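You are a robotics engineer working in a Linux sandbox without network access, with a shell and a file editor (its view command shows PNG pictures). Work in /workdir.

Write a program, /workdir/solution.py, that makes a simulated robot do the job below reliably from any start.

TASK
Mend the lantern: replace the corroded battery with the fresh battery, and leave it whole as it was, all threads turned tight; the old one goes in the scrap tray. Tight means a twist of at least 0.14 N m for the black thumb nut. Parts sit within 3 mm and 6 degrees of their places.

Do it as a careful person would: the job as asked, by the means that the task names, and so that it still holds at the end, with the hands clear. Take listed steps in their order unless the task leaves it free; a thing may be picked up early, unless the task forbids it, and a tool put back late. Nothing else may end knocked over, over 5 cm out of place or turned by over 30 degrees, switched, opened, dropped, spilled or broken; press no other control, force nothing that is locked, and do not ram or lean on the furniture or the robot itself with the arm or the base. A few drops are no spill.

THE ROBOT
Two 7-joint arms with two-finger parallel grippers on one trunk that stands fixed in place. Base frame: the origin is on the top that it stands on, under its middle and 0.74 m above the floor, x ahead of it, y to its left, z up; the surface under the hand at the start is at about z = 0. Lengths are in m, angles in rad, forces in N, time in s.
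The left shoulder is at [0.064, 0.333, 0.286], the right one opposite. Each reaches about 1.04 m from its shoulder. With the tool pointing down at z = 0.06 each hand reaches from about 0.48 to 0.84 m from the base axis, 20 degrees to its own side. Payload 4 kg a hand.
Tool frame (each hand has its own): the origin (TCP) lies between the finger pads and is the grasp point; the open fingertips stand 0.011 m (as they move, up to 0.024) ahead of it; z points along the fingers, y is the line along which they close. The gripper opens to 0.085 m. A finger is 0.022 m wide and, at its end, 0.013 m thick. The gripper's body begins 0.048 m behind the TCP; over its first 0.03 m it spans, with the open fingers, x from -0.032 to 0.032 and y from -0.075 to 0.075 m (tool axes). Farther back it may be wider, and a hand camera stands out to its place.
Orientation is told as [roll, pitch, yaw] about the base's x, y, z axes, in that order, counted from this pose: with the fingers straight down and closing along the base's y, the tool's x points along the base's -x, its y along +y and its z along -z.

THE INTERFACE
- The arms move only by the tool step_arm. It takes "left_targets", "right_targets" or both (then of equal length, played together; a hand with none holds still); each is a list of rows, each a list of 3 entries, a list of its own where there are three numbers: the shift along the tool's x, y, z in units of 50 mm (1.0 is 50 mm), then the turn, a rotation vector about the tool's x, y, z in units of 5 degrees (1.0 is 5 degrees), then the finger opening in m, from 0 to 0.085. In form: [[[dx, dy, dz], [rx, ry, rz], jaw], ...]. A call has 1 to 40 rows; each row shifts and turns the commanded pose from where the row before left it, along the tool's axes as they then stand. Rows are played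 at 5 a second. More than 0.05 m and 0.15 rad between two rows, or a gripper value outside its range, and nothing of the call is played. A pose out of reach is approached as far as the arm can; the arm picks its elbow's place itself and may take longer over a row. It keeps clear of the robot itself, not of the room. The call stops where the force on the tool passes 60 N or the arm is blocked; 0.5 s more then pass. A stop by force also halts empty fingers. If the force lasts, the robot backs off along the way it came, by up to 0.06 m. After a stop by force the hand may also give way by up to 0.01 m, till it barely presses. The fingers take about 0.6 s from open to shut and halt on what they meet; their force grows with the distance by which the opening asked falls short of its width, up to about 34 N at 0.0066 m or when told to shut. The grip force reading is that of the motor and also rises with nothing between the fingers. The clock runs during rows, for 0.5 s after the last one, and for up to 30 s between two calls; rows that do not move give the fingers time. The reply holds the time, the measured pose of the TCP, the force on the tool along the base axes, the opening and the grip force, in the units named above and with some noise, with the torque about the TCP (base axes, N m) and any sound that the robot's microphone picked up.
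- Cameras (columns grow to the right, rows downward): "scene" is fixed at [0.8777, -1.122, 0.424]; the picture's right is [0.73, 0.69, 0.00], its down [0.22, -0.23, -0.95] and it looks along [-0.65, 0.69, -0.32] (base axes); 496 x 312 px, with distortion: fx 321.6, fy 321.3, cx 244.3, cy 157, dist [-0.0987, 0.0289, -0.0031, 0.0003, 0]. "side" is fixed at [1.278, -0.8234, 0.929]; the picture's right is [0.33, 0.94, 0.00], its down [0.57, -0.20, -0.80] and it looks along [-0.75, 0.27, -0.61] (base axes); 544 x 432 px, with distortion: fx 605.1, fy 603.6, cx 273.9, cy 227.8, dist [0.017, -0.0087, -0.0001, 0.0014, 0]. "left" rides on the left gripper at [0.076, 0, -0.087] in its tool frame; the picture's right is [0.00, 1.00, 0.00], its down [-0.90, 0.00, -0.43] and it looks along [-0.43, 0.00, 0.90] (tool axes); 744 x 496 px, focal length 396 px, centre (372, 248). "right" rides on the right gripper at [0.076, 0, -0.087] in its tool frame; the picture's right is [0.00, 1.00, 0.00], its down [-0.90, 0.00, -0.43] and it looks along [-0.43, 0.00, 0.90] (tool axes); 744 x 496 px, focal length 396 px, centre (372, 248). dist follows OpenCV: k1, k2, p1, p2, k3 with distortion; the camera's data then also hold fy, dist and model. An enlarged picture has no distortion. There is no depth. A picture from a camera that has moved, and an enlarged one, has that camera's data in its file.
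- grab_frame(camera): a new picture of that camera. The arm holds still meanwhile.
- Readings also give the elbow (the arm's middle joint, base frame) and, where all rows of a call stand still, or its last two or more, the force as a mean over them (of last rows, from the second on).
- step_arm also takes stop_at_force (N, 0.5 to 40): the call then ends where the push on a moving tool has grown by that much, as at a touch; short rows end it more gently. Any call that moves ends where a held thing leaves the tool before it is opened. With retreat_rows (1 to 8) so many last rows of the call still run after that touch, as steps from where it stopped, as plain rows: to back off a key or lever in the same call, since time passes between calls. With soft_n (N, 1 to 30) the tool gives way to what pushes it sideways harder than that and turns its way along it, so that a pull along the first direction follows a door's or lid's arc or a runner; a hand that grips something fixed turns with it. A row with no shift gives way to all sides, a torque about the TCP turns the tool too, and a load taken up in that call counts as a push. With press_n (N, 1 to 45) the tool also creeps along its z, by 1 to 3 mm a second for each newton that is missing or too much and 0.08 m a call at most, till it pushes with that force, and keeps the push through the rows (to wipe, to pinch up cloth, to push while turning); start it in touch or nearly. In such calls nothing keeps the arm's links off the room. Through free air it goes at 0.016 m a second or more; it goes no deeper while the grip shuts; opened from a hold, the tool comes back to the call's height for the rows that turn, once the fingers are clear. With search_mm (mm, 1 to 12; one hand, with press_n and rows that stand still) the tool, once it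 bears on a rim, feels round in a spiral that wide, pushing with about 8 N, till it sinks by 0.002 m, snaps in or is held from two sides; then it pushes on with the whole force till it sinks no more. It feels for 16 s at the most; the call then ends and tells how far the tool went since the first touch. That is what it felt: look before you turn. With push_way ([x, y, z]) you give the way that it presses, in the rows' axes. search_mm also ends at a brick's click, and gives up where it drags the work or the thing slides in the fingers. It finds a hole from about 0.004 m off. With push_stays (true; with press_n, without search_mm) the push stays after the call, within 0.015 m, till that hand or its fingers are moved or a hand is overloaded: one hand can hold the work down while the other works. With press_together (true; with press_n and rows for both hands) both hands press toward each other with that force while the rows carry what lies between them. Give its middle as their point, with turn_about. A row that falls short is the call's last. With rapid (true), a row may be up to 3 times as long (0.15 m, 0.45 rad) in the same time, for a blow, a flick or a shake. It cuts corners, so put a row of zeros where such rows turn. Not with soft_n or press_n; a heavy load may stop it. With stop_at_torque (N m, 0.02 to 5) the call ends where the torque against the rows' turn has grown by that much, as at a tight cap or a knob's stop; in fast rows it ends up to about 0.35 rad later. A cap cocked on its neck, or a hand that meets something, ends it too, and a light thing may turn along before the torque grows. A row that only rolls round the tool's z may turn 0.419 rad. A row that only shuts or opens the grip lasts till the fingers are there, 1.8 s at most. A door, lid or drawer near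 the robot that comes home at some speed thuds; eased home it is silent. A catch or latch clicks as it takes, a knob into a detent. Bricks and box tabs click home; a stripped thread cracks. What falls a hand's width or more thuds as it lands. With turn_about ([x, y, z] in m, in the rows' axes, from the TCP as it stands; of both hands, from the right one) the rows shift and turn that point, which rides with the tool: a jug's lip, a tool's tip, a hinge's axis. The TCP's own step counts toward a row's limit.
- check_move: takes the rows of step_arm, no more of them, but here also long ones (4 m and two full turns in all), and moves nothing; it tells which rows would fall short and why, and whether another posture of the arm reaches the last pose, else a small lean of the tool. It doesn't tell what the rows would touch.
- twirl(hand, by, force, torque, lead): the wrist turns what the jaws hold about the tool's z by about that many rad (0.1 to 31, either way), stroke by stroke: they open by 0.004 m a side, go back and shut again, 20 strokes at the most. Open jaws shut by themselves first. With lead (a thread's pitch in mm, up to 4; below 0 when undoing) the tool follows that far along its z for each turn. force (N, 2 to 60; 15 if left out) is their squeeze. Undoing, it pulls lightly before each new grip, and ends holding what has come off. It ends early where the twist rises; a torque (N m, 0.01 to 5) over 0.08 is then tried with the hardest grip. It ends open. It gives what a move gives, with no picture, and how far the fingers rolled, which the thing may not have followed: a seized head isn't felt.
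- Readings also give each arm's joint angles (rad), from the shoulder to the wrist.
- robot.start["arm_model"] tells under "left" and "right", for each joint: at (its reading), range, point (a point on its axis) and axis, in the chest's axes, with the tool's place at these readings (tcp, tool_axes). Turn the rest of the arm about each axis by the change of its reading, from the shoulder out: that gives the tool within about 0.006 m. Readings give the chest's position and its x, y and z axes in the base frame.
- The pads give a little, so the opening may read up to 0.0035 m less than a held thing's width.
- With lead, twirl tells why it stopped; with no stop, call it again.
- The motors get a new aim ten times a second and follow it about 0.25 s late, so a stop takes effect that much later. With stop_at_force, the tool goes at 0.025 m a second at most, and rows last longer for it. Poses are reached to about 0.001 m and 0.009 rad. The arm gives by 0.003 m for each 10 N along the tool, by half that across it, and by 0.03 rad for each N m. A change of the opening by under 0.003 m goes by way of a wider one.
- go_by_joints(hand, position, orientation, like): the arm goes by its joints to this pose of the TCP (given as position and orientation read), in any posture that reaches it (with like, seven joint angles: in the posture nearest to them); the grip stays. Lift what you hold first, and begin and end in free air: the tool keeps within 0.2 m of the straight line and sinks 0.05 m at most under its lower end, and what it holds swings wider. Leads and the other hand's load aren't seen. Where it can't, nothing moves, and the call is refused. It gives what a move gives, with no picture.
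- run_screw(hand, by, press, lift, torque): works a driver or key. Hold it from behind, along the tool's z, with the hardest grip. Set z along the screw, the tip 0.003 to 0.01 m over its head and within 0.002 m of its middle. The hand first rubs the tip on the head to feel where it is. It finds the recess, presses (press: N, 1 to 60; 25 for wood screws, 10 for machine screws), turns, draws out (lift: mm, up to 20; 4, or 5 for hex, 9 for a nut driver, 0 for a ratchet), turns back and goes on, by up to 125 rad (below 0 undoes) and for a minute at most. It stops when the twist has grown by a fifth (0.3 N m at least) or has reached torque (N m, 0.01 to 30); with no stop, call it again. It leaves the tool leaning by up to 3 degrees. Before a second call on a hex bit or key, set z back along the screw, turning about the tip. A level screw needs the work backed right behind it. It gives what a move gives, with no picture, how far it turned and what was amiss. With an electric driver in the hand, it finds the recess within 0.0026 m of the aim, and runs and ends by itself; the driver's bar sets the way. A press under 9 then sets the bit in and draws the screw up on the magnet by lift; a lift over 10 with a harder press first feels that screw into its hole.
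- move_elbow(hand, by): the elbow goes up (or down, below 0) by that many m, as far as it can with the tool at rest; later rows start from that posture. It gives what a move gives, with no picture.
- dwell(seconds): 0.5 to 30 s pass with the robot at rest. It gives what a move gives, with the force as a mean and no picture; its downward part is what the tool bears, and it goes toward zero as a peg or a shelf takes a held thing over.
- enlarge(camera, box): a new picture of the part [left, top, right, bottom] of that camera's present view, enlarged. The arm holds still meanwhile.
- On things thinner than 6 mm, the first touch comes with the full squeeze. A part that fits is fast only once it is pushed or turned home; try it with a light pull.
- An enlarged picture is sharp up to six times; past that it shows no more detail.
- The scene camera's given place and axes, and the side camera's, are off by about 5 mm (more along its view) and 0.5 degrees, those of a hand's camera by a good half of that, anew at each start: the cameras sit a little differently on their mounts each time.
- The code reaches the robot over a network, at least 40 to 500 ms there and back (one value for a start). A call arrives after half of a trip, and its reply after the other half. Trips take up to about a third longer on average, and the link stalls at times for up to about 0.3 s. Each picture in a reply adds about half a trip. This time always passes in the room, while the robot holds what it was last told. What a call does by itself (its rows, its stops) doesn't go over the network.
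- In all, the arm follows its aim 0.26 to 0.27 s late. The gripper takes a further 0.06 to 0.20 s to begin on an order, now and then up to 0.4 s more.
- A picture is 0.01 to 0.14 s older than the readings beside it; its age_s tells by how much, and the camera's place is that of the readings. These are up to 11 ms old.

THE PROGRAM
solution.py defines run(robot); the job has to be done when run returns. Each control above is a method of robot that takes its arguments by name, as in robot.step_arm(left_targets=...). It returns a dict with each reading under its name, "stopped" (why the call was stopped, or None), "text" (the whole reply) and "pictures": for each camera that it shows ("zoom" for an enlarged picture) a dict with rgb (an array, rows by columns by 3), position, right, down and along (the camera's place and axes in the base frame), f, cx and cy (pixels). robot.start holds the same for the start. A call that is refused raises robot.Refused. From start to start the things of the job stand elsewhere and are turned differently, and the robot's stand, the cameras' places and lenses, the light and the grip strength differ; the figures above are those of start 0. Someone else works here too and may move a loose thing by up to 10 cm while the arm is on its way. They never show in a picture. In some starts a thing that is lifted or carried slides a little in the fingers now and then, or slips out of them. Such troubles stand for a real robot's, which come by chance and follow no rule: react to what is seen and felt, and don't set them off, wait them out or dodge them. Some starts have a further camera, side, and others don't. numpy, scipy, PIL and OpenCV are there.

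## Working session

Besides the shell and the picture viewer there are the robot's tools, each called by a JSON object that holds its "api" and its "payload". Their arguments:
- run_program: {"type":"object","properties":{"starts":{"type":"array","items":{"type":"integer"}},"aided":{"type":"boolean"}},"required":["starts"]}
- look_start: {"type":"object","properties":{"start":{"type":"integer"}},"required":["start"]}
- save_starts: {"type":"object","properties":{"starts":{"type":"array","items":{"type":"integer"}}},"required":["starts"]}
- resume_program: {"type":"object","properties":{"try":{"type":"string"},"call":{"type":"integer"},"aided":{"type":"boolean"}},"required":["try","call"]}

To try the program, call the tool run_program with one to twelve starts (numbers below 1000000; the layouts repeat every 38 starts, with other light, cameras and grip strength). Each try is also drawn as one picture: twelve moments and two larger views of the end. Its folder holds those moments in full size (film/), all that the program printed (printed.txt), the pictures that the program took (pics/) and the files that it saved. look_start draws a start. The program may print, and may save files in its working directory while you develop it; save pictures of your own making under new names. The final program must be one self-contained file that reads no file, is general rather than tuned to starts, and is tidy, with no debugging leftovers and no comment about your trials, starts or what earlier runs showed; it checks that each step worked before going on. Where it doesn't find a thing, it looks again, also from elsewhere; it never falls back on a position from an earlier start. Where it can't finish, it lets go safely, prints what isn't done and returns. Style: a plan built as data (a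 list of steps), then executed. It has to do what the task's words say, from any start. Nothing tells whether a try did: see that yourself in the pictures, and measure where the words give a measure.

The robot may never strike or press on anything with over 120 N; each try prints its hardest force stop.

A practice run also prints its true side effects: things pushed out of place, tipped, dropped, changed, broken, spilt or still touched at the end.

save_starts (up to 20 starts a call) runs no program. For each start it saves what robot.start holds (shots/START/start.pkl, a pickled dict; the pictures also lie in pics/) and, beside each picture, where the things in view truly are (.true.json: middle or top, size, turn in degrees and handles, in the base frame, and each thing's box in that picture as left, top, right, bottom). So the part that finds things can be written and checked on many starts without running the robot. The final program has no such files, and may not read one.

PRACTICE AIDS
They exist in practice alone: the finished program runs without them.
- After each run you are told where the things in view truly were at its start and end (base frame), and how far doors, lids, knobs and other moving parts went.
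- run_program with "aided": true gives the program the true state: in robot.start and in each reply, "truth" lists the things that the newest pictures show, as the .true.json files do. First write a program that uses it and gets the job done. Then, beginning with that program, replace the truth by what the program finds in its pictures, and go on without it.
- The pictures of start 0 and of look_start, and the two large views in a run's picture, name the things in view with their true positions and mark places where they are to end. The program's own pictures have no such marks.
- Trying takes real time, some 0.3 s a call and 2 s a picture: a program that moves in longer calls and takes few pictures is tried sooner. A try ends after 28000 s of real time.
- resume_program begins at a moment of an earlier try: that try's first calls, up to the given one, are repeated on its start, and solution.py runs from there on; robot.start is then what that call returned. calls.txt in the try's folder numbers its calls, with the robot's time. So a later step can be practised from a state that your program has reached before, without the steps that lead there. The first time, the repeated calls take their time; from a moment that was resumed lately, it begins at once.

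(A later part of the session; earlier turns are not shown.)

View /workdir/pics/t.png

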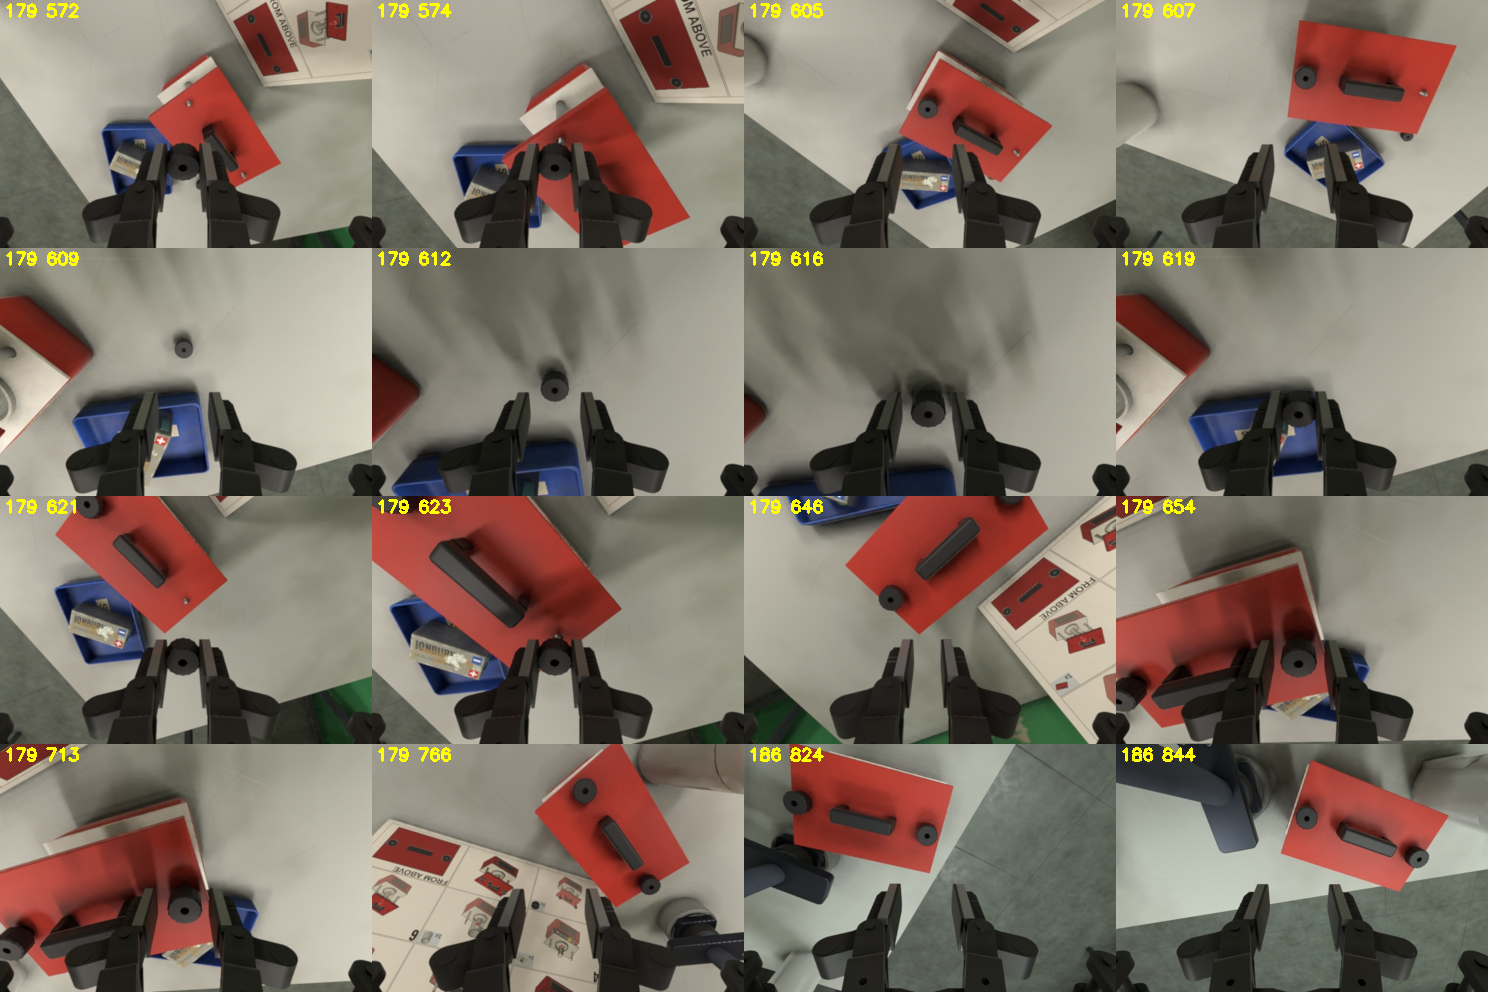

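{"api": "run_program", "payload": {"starts": [160,161,162,163,164,165,166,167,168,169,170,171]}}

```text
start 160: the program ran to its end; ended at 1981 s after 650 calls; force stops 0; side effects: none; picture: runs/038_start160/film.png
truly, at the start (base frame, m): red lantern body middle [0.283, -0.36, 0.08], turned -81.0 degrees; fresh battery middle [0.167, -0.161, 0.024], turned -171.0 degrees; white lamp deck middle [0.283, -0.36, 0.101], turned -81.0 degrees; clear lantern globe middle [0.283, -0.36, 0.107], turned -81.0 degrees; red lantern hood middle [0.283, -0.36, 0.159], turned -81.0 degrees; black thumb nut middle [0.273, -0.297, 0.161], turned -81.0 degrees; black thumb nut middle [0.293, -0.424, 0.161], turned -81.0 degrees; scrap top [0.364, -0.592, 0.004], turned -63.0 degrees; leaflet middle [0.49, -0.122, 0.133], turned -36.0 degrees; scrap tray middle [0.364, -0.592, 0.016], turned -63.0 degrees
truly, at the end (base frame, m): red lantern body middle [0.28, -0.36, 0.08], turned -81.0 degrees; fresh battery middle [0.28, -0.36, 0.029], turned -81.0 degrees; white lamp deck middle [0.281, -0.359, 0.101], turned -81.0 degrees; clear lantern globe middle [0.281, -0.36, 0.107], turned -80.0 degrees; red lantern hood middle [0.28, -0.36, 0.159], turned -81.0 degrees; black thumb nut middle [0.27, -0.297, 0.161], turned 123.0 degrees; black thumb nut middle [0.291, -0.423, 0.161], turned -26.0 degrees; corroded battery middle [0.366, -0.593, 0.028], turned -3.0 degrees; scrap top [0.364, -0.592, 0.004], turned -63.0 degrees
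To put back the deck: the deck has moved.
The lantern is mended.

start 161: the program ran to its end; ended at 1888 s after 624 calls; force stops 0; side effects: none; picture: runs/038_start161/film.png
truly, at the start (base frame, m): red lantern body middle [0.242, -0.359, 0.08], turned -126.0 degrees; fresh battery middle [0.46, -0.419, 0.024], turned 71.0 degrees; white lamp deck middle [0.242, -0.359, 0.101], turned -126.0 degrees; clear lantern globe middle [0.242, -0.359, 0.107], turned -126.0 degrees; red lantern hood middle [0.242, -0.359, 0.159], turned -126.0 degrees; black thumb nut middle [0.28, -0.307, 0.161], turned -126.0 degrees; black thumb nut middle [0.204, -0.41, 0.161], turned -126.0 degrees; scrap top [0.319, -0.548, 0.004], turned -27.0 degrees; leaflet middle [0.494, -0.185, 0.133], turned -42.0 degrees; scrap tray middle [0.319, -0.548, 0.016], turned -27.0 degrees
truly, at the end (base frame, m): red lantern body middle [0.243, -0.356, 0.08], turned -126.0 degrees; fresh battery middle [0.243, -0.355, 0.029], turned -126.0 degrees; white lamp deck middle [0.243, -0.355, 0.101], turned -127.0 degrees; clear lantern globe middle [0.244, -0.355, 0.107], turned -123.0 degrees; red lantern hood middle [0.244, -0.355, 0.159], turned -127.0 degrees; black thumb nut middle [0.281, -0.304, 0.161], turned -173.0 degrees; black thumb nut middle [0.205, -0.407, 0.161], turned 134.0 degrees; corroded battery middle [0.318, -0.546, 0.028], turned 93.0 degrees; scrap top [0.319, -0.548, 0.004], turned -27.0 degrees
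To put in the fresh battery: the fingers do not get round the fresh battery.
To put in the fresh battery: the fresh battery has moved.
The lantern is mended.

start 162: the program ran to its end; ended at 1902 s after 576 calls; force stops 0; side effects: none; picture: runs/038_start162/film.png
truly, at the start (base frame, m): red lantern body middle [0.209, -0.287, 0.08], turned -45.0 degrees; fresh battery middle [0.497, -0.476, 0.024], turned -118.0 degrees; white lamp deck middle [0.209, -0.287, 0.101], turned -45.0 degrees; clear lantern globe middle [0.209, -0.287, 0.107], turned -45.0 degrees; red lantern hood middle [0.209, -0.287, 0.159], turned -45.0 degrees; black thumb nut middle [0.164, -0.241, 0.161], turned -45.0 degrees; black thumb nut middle [0.254, -0.332, 0.161], turned -45.0 degrees; scrap top [0.453, -0.683, 0.004], turned -70.0 degrees; leaflet middle [0.533, -0.118, 0.133], turned -32.0 degrees; scrap tray middle [0.453, -0.683, 0.016], turned -70.0 degrees
truly, at the end (base frame, m): red lantern body middle [0.212, -0.288, 0.08], turned -45.0 degrees; fresh battery middle [0.213, -0.288, 0.029], turned -45.0 degrees; white lamp deck middle [0.213, -0.288, 0.101], turned -45.0 degrees; clear lantern globe middle [0.213, -0.288, 0.107], turned -45.0 degrees; red lantern hood middle [0.213, -0.288, 0.159], turned -45.0 degrees; black thumb nut middle [0.167, -0.242, 0.161], turned 176.0 degrees; black thumb nut middle [0.258, -0.333, 0.161], turned -1.0 degrees; corroded battery middle [0.455, -0.684, 0.028], turned -10.0 degrees; scrap top [0.453, -0.683, 0.004], turned -70.0 degrees
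The lantern is mended.

start 163: the program ran to its end; ended at 2099 s after 666 calls; force stops 0; side effects: none; picture: runs/038_start163/film.png
truly, at the start (base frame, m): red lantern body middle [0.175, -0.017, 0.08], turned -179.0 degrees; fresh battery middle [0.11, 0.167, 0.024], turned 86.0 degrees; white lamp deck middle [0.175, -0.017, 0.101], turned -179.0 degrees; clear lantern globe middle [0.175, -0.017, 0.107], turned -179.0 degrees; red lantern hood middle [0.175, -0.017, 0.159], turned -179.0 degrees; black thumb nut middle [0.239, -0.015, 0.161], turned -179.0 degrees; black thumb nut middle [0.112, -0.018, 0.161], turned -179.0 degrees; scrap top [0.234, 0.349, 0.004], turned 76.0 degrees; scrap tray middle [0.234, 0.349, 0.016], turned 76.0 degrees
truly, at the end (base frame, m): red lantern body middle [0.174, -0.015, 0.08], turned -179.0 degrees; fresh battery middle [0.174, -0.015, 0.029], turned -179.0 degrees; white lamp deck middle [0.173, -0.015, 0.101], turned -179.0 degrees; clear lantern globe middle [0.173, -0.014, 0.107], turned -179.0 degrees; red lantern hood middle [0.174, -0.014, 0.159], turned -179.0 degrees; black thumb nut middle [0.238, -0.014, 0.161], turned 10.0 degrees; black thumb nut middle [0.11, -0.016, 0.161], turned -179.0 degrees; corroded battery middle [0.232, 0.351, 0.028], turned 107.0 degrees; scrap top [0.234, 0.349, 0.004], turned 76.0 degrees
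To put back the hood: the fingers do not get round the hood.
To put back the hood: the hood has moved.
The lantern is mended.

start 164: the program ran to its end; ended at 1933 s after 653 calls; force stops 0; side effects: none; picture: runs/038_start164/film.png
truly, at the start (base frame, m): red lantern body middle [0.229, -0.184, 0.08], turned -82.0 degrees; fresh battery middle [0.443, -0.366, 0.024], turned 149.0 degrees; white lamp deck middle [0.229, -0.184, 0.101], turned -82.0 degrees; clear lantern globe middle [0.229, -0.184, 0.107], turned -82.0 degrees; red lantern hood middle [0.229, -0.184, 0.159], turned -82.0 degrees; black thumb nut middle [0.22, -0.121, 0.161], turned -82.0 degrees; black thumb nut middle [0.238, -0.248, 0.161], turned -82.0 degrees; scrap top [0.346, -0.511, 0.004], turned -56.0 degrees; leaflet middle [0.447, -0.044, 0.133], turned -61.0 degrees; scrap tray middle [0.346, -0.511, 0.016], turned -56.0 degrees
truly, at the end (base frame, m): red lantern body middle [0.226, -0.183, 0.08], turned -82.0 degrees; fresh battery middle [0.226, -0.183, 0.029], turned -82.0 degrees; white lamp deck middle [0.226, -0.184, 0.101], turned -82.0 degrees; clear lantern globe middle [0.227, -0.183, 0.107], turned -83.0 degrees; red lantern hood middle [0.227, -0.184, 0.159], turned -83.0 degrees; black thumb nut middle [0.218, -0.12, 0.161], turned -39.0 degrees; black thumb nut middle [0.234, -0.247, 0.161], turned 31.0 degrees; corroded battery middle [0.344, -0.512, 0.028], turned -176.0 degrees; scrap top [0.346, -0.511, 0.004], turned -56.0 degrees
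To put back the hood: the hood has moved.
The lantern is mended.

start 165: the program ran to its end; ended at 1742 s after 592 calls; force stops 0; side effects: none; picture: runs/038_start165/film.png
truly, at the start (base frame, m): red lantern body middle [0.242, -0.381, 0.08], turned -78.0 degrees; fresh battery middle [0.543, -0.504, 0.024], turned -4.0 degrees; white lamp deck middle [0.242, -0.381, 0.101], turned -78.0 degrees; clear lantern globe middle [0.242, -0.381, 0.107], turned -78.0 degrees; red lantern hood middle [0.242, -0.381, 0.159], turned -78.0 degrees; black thumb nut middle [0.229, -0.319, 0.161], turned -78.0 degrees; black thumb nut middle [0.255, -0.444, 0.161], turned -78.0 degrees; scrap top [0.395, -0.618, 0.004], turned -54.0 degrees; leaflet middle [0.357, -0.14, 0.133], turned -52.0 degrees
truly, at the end (base frame, m): red lantern body middle [0.243, -0.379, 0.08], turned -78.0 degrees; fresh battery middle [0.243, -0.379, 0.029], turned -78.0 degrees; white lamp deck middle [0.243, -0.379, 0.101], turned -78.0 degrees; clear lantern globe middle [0.243, -0.379, 0.107], turned -78.0 degrees; red lantern hood middle [0.243, -0.379, 0.159], turned -78.0 degrees; black thumb nut middle [0.23, -0.316, 0.161], turned 177.0 degrees; black thumb nut middle [0.257, -0.441, 0.161], turned 11.0 degrees; corroded battery middle [0.397, -0.617, 0.028], turned 6.0 degrees; scrap top [0.395, -0.618, 0.004], turned -54.0 degrees
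The lantern is mended.

start 166: the program ran to its end; ended at 2107 s after 678 calls; force stops 0; side effects: none; picture: runs/038_start166/film.png
truly, at the start (base frame, m): red lantern body middle [0.22, -0.214, 0.08], turned 77.0 degrees; fresh battery middle [0.159, -0.043, 0.024], turned -171.0 degrees; white lamp deck middle [0.22, -0.214, 0.101], turned 77.0 degrees; clear lantern globe middle [0.22, -0.214, 0.107], turned 77.0 degrees; red lantern hood middle [0.22, -0.214, 0.159], turned 77.0 degrees; black thumb nut middle [0.206, -0.276, 0.161], turned 77.0 degrees; black thumb nut middle [0.234, -0.151, 0.161], turned 77.0 degrees; scrap top [0.186, 0.115, 0.004], turned 67.0 degrees
truly, at the end (base frame, m): red lantern body middle [0.22, -0.211, 0.08], turned 76.0 degrees; fresh battery middle [0.219, -0.21, 0.029], turned 76.0 degrees; white lamp deck middle [0.219, -0.211, 0.101], turned 76.0 degrees; clear lantern globe middle [0.219, -0.212, 0.107], turned 76.0 degrees; red lantern hood middle [0.22, -0.211, 0.159], turned 76.0 degrees; black thumb nut middle [0.205, -0.273, 0.161], turned 150.0 degrees; black thumb nut middle [0.235, -0.148, 0.161], turned -70.0 degrees; corroded battery middle [0.186, 0.117, 0.028], turned -53.0 degrees; scrap top [0.186, 0.115, 0.004], turned 67.0 degrees
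To find the things on it: the leaflet is not to be seen.
To find the things on it: the leaflet is not to be seen.
The lantern is mended.

start 167: the program ran to its end; ended at 1873 s after 591 calls; force stops 0; side effects: none; picture: runs/038_start167/film.png
truly, at the start (base frame, m): red lantern body middle [0.271, -0.337, 0.08], turned -21.0 degrees; fresh battery middle [0.479, -0.494, 0.024], turned -89.0 degrees; white lamp deck middle [0.271, -0.337, 0.101], turned -21.0 degrees; clear lantern globe middle [0.271, -0.337, 0.107], turned -21.0 degrees; red lantern hood middle [0.271, -0.337, 0.159], turned -21.0 degrees; black thumb nut middle [0.211, -0.314, 0.161], turned -21.0 degrees; black thumb nut middle [0.331, -0.36, 0.161], turned -21.0 degrees; scrap top [0.42, -0.684, 0.004], turned -45.0 degrees; leaflet middle [0.379, -0.091, 0.133], turned -43.0 degrees; scrap tray middle [0.42, -0.684, 0.016], turned -45.0 degrees
truly, at the end (base frame, m): red lantern body middle [0.269, -0.337, 0.08], turned -21.0 degrees; fresh battery middle [0.27, -0.337, 0.029], turned -21.0 degrees; white lamp deck middle [0.27, -0.337, 0.101], turned -22.0 degrees; clear lantern globe middle [0.27, -0.338, 0.107], turned -21.0 degrees; red lantern hood middle [0.27, -0.337, 0.159], turned -21.0 degrees; black thumb nut middle [0.21, -0.314, 0.161], turned 161.0 degrees; black thumb nut middle [0.329, -0.36, 0.161], turned 93.0 degrees; corroded battery middle [0.422, -0.683, 0.028], turned 14.0 degrees; scrap top [0.42, -0.684, 0.004], turned -45.0 degrees
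The lantern is mended.

start 168: the program ran to its end; ended at 2052 s after 635 calls; force stops 0; side effects: none; picture: runs/038_start168/film.png
truly, at the start (base frame, m): red lantern body middle [0.177, -0.214, 0.08], turned -35.0 degrees; fresh battery middle [0.118, -0.461, 0.024], turned -40.0 degrees; white lamp deck middle [0.177, -0.214, 0.101], turned -35.0 degrees; clear lantern globe middle [0.177, -0.214, 0.107], turned -35.0 degrees; red lantern hood middle [0.177, -0.214, 0.159], turned -35.0 degrees; black thumb nut middle [0.124, -0.178, 0.161], turned -35.0 degrees; black thumb nut middle [0.229, -0.251, 0.161], turned -35.0 degrees; scrap top [0.366, -0.601, 0.004], turned -67.0 degrees; leaflet middle [0.434, -0.118, 0.133], turned -25.0 degrees; scrap tray middle [0.366, -0.601, 0.016], turned -67.0 degrees
truly, at the end (base frame, m): red lantern body middle [0.176, -0.213, 0.08], turned -34.0 degrees; fresh battery middle [0.176, -0.213, 0.029], turned -35.0 degrees; white lamp deck middle [0.175, -0.213, 0.101], turned -35.0 degrees; clear lantern globe middle [0.176, -0.213, 0.107], turned -34.0 degrees; red lantern hood middle [0.177, -0.214, 0.159], turned -35.0 degrees; black thumb nut middle [0.123, -0.177, 0.161], turned 164.0 degrees; black thumb nut middle [0.229, -0.249, 0.161], turned -9.0 degrees; corroded battery middle [0.368, -0.601, 0.028], turned -7.0 degrees; scrap top [0.366, -0.601, 0.004], turned -67.0 degrees
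To find the things on it: the leaflet is not to be seen.
The lantern is mended.

start 169: the program ran to its end; ended at 1817 s after 611 calls; force stops 0; side effects: none; picture: runs/038_start169/film.png
truly, at the start (base frame, m): red lantern body middle [0.264, -0.267, 0.08], turned -1.0 degrees; fresh battery middle [0.143, -0.431, 0.024], turned -157.0 degrees; white lamp deck middle [0.264, -0.267, 0.101], turned -1.0 degrees; clear lantern globe middle [0.264, -0.267, 0.107], turned -1.0 degrees; red lantern hood middle [0.264, -0.267, 0.159], turned -1.0 degrees; black thumb nut middle [0.2, -0.266, 0.161], turned -1.0 degrees; black thumb nut middle [0.328, -0.268, 0.161], turned -1.0 degrees; scrap top [0.435, -0.503, 0.004], turned -125.0 degrees; leaflet middle [0.585, -0.225, 0.133], turned -32.0 degrees; scrap tray middle [0.435, -0.503, 0.016], turned -125.0 degrees
truly, at the end (base frame, m): red lantern body middle [0.263, -0.27, 0.08], turned -1.0 degrees; fresh battery middle [0.263, -0.27, 0.029], turned -2.0 degrees; white lamp deck middle [0.263, -0.27, 0.101], turned -1.0 degrees; clear lantern globe middle [0.263, -0.27, 0.107], turned -1.0 degrees; red lantern hood middle [0.264, -0.27, 0.159], turned -1.0 degrees; black thumb nut middle [0.199, -0.269, 0.161], turned 125.0 degrees; black thumb nut middle [0.327, -0.271, 0.161], turned 20.0 degrees; corroded battery middle [0.437, -0.503, 0.028], turned -35.0 degrees; scrap top [0.435, -0.503, 0.004], turned -125.0 degrees
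To put in the fresh battery: no hand gets at the fresh battery.
The lantern is mended.

start 170: the program ran to its end; ended at 2084 s after 651 calls; force stops 0; side effects: none; picture: runs/038_start170/film.png
truly, at the start (base frame, m): red lantern body middle [0.244, -0.238, 0.08], turned 32.0 degrees; fresh battery middle [0.489, -0.498, 0.024], turned 95.0 degrees; white lamp deck middle [0.244, -0.238, 0.101], turned 32.0 degrees; clear lantern globe middle [0.244, -0.238, 0.107], turned 32.0 degrees; red lantern hood middle [0.244, -0.238, 0.159], turned 32.0 degrees; black thumb nut middle [0.19, -0.272, 0.161], turned 32.0 degrees; black thumb nut middle [0.298, -0.204, 0.161], turned 32.0 degrees; scrap top [0.397, -0.675, 0.004], turned -52.0 degrees; leaflet middle [0.513, -0.139, 0.133], turned -52.0 degrees; scrap tray middle [0.397, -0.675, 0.016], turned -52.0 degrees
truly, at the end (base frame, m): red lantern body middle [0.249, -0.238, 0.08], turned 33.0 degrees; fresh battery middle [0.249, -0.238, 0.029], turned 32.0 degrees; white lamp deck middle [0.248, -0.238, 0.101], turned 33.0 degrees; clear lantern globe middle [0.248, -0.237, 0.107], turned 33.0 degrees; red lantern hood middle [0.249, -0.237, 0.159], turned 33.0 degrees; black thumb nut middle [0.195, -0.272, 0.161], turned -143.0 degrees; black thumb nut middle [0.303, -0.204, 0.161], turned 44.0 degrees; corroded battery middle [0.399, -0.675, 0.028], turned 9.0 degrees; scrap top [0.397, -0.675, 0.004], turned -52.0 degrees
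The lantern is mended.

start 171: the program ran to its end; ended at 2352 s after 772 calls; force stops 0; side effects: none; picture: runs/038_start171/film.png
truly, at the start (base frame, m): red lantern body middle [0.197, 0.097, 0.08], turned 87.0 degrees; fresh battery middle [0.181, 0.249, 0.024], turned -89.0 degrees; white lamp deck middle [0.197, 0.097, 0.101], turned 87.0 degrees; clear lantern globe middle [0.197, 0.097, 0.107], turned 87.0 degrees; red lantern hood middle [0.197, 0.097, 0.159], turned 87.0 degrees; black thumb nut middle [0.193, 0.034, 0.161], turned 87.0 degrees; black thumb nut middle [0.201, 0.161, 0.161], turned 87.0 degrees; scrap top [0.203, 0.49, 0.004], turned 105.0 degrees; scrap tray middle [0.203, 0.49, 0.016], turned 105.0 degrees
truly, at the end (base frame, m): red lantern body middle [0.19, 0.099, 0.08], turned 82.0 degrees; fresh battery middle [0.19, 0.098, 0.029], turned 82.0 degrees; white lamp deck middle [0.19, 0.098, 0.101], turned 82.0 degrees; clear lantern globe middle [0.19, 0.098, 0.107], turned 81.0 degrees; red lantern hood middle [0.191, 0.099, 0.159], turned 83.0 degrees; black thumb nut middle [0.181, 0.035, 0.161], turned -174.0 degrees; black thumb nut middle [0.199, 0.162, 0.161], turned -141.0 degrees; corroded battery middle [0.205, 0.495, 0.028], turned 45.0 degrees; scrap top [0.204, 0.49, 0.004], turned 105.0 degrees
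To find the things on it: the fresh battery is not to be seen.
To find the things on it: the fresh battery is not to be seen.
To put back the hood: the hood is not between the fingers.
To put back the hood: stopped (right hand): the held thing left the tool; the commanded pose is now the measured one.
To screw on the first nut: stopped in row 13 (right hand): the held thing left the tool; the commanded pose is now the measured one.
The lantern is mended.
```

```bash
cd /workdir; python - <<'EOF'
import cv2,glob,numpy as np
ims=[]
for d in sorted(glob.glob('runs/03[78]_start*'),key=lambda d:int(d.split('start')[1])):
    im=cv2.resize(cv2.imread(sorted(glob.glob(d+'/film/*.png'))[-1]),(400,252),interpolation=cv2.INTER_AREA)
    cv2.putText(im,d.split('start')[1],(4,20),0,0.7,(0,255,255),2); ims.append(im)
cv2.imwrite('pics/t.png',np.vstack([np.hstack(ims[i:i+4]) for i in range(0,24,4)]))
EOF
cmp solution.py <(cat dev/src_e17/*.py) && echo "solution.py = tested build"; for d in runs/03[78]_start*; do [ -f $d/solution.py ] && cmp -s $d/solution.py solution.py || echo differs $d; done; grep -nE "open\(|pickle|truth|imwrite|np\.save|import os|TODO|debug" solution.py; grep -n "print(" solution.py; grep -n "#" solution.py | grep -v -- "# --"; grep -lE "left the tool|not between the fingers" runs/03[78]_start*/printed.txt
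```

```text
solution.py = tested build
2043:            print(f"To {words}: {trouble}.")
2052:            print("Not done: " + "; ".join(words for words, *_ in PLAN[index:]) + ".")
2054:    print("The lantern is mended.")
1045:# For a free place: its price, the room all round it, and the effort that it may take to get at it.
1297:                # Between the studs there is no room for a hand that leans with a battery that lies askew.
1562:            # Its ends look alike, but it fell over with its top away from where it came down.
runs/037_start178/printed.txt
runs/037_start179/printed.txt
runs/037_start181/printed.txt
runs/037_start185/printed.txt
runs/038_start171/printed.txt
```

View /workdir/pics/t.png

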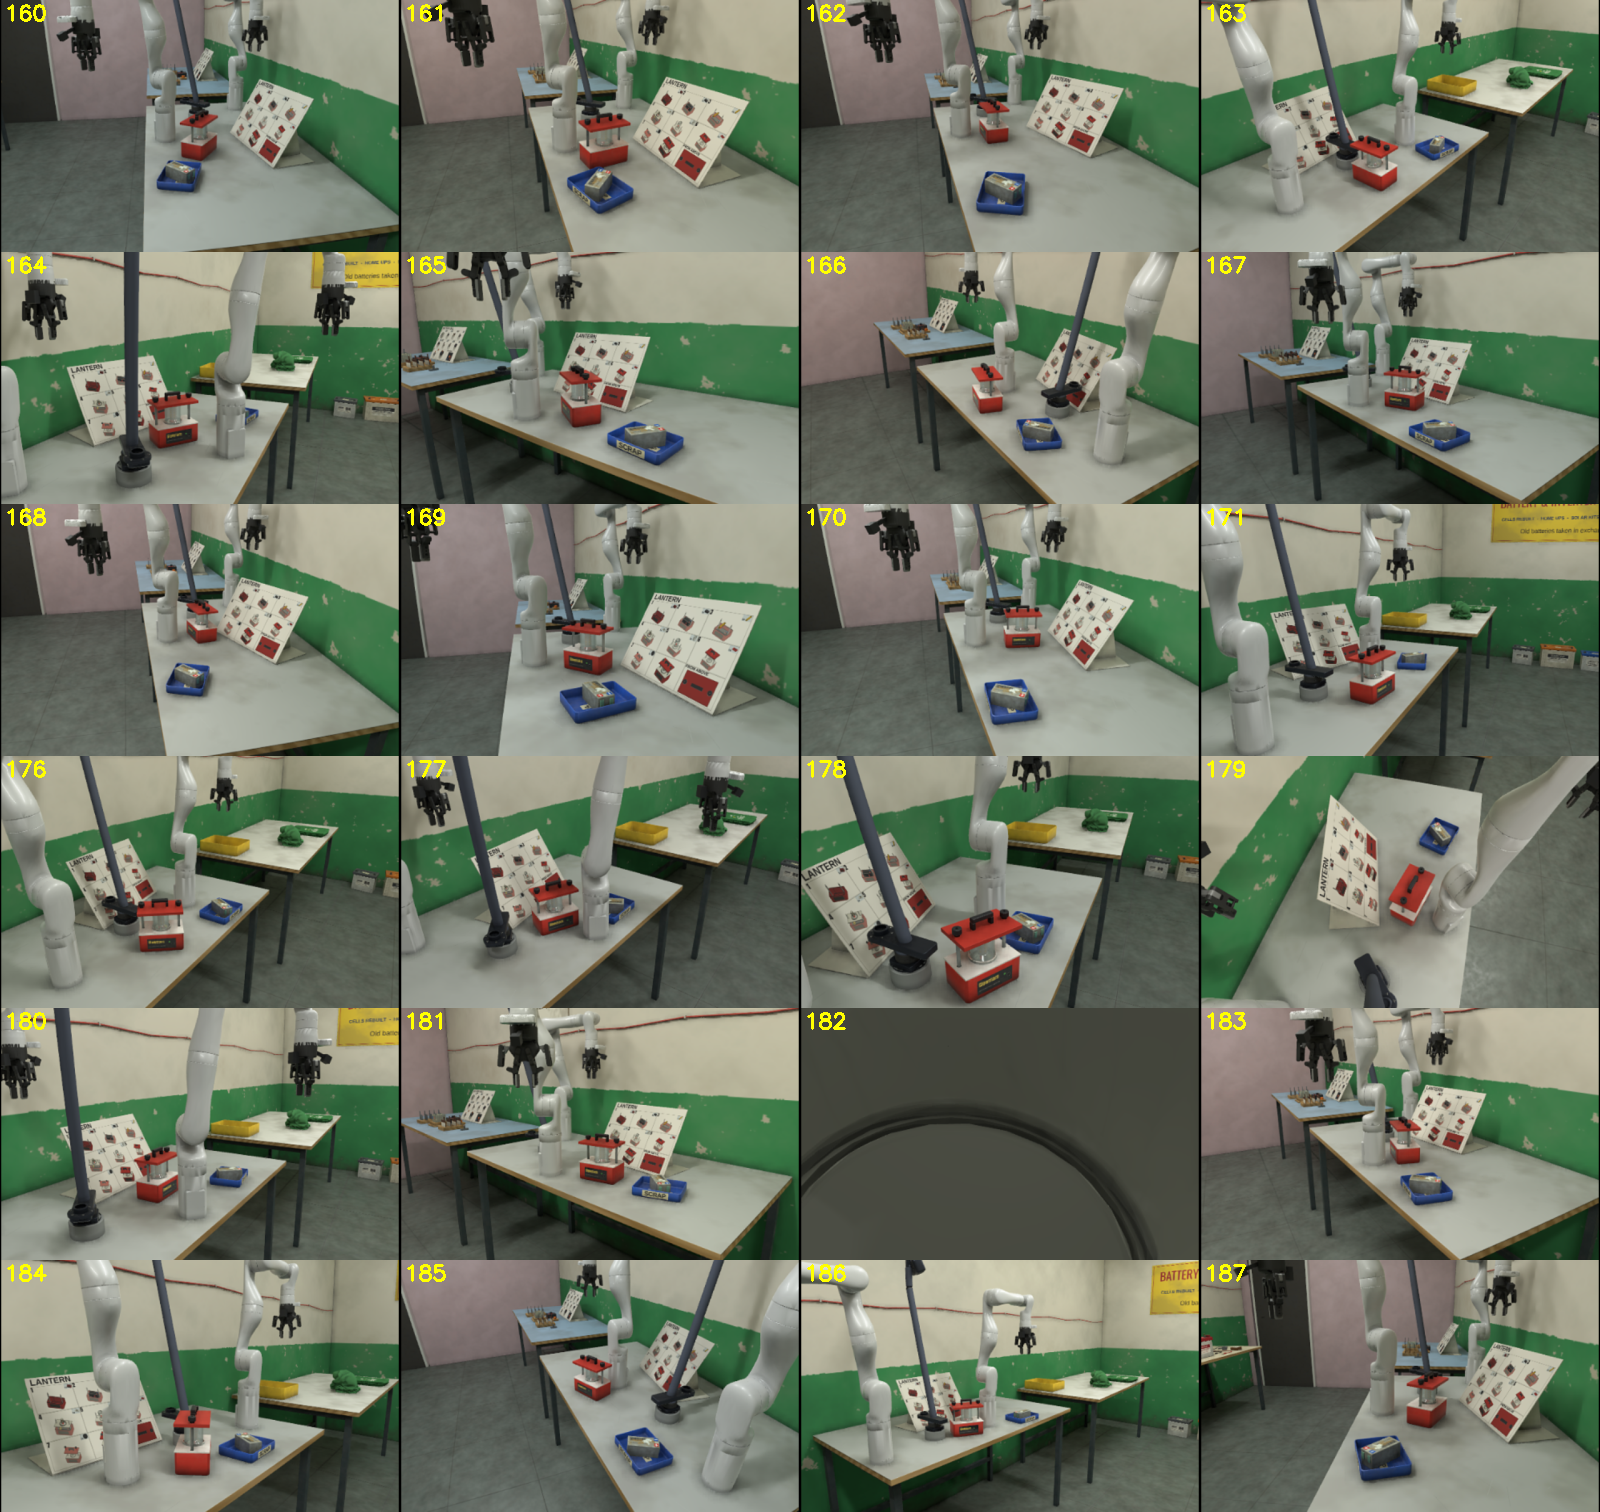

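View /workdir/runs/037_start182/film.png

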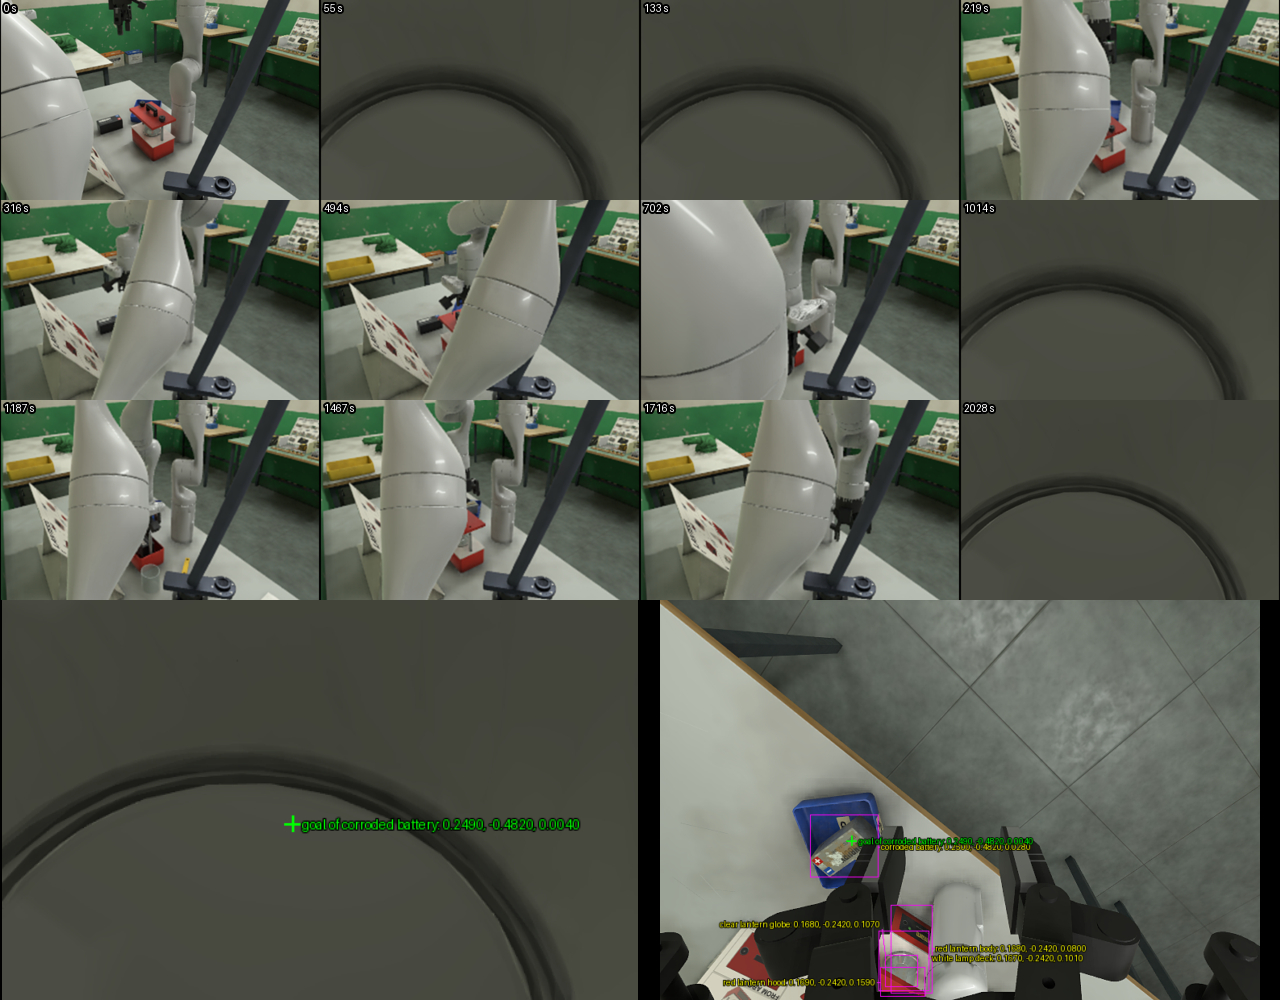

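```bash
cd /workdir; cut -c1-45 runs/037_start182/pics/000_scene.json; echo; f=$(ls runs/037_start182/pics/*_right.png | tail -1); echo $f; cp $f pics/t.png
```

```text
{"position": [-0.0016, 0.4138, 0.5599], "righ

runs/037_start182/pics/758_right.png
```

View /workdir/pics/t.png

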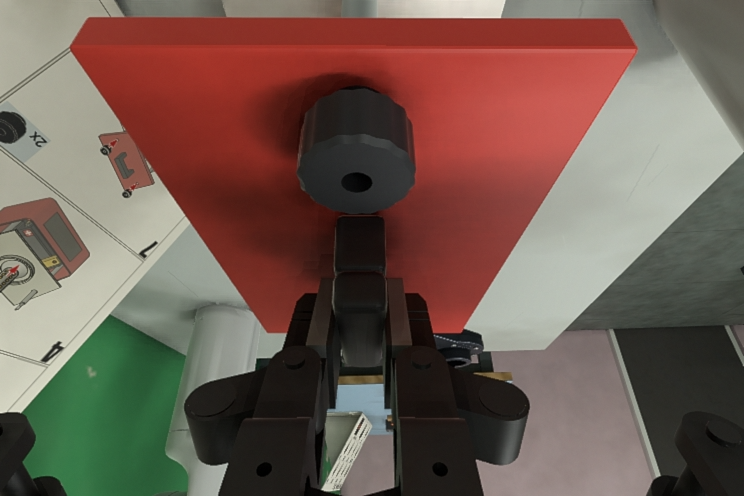

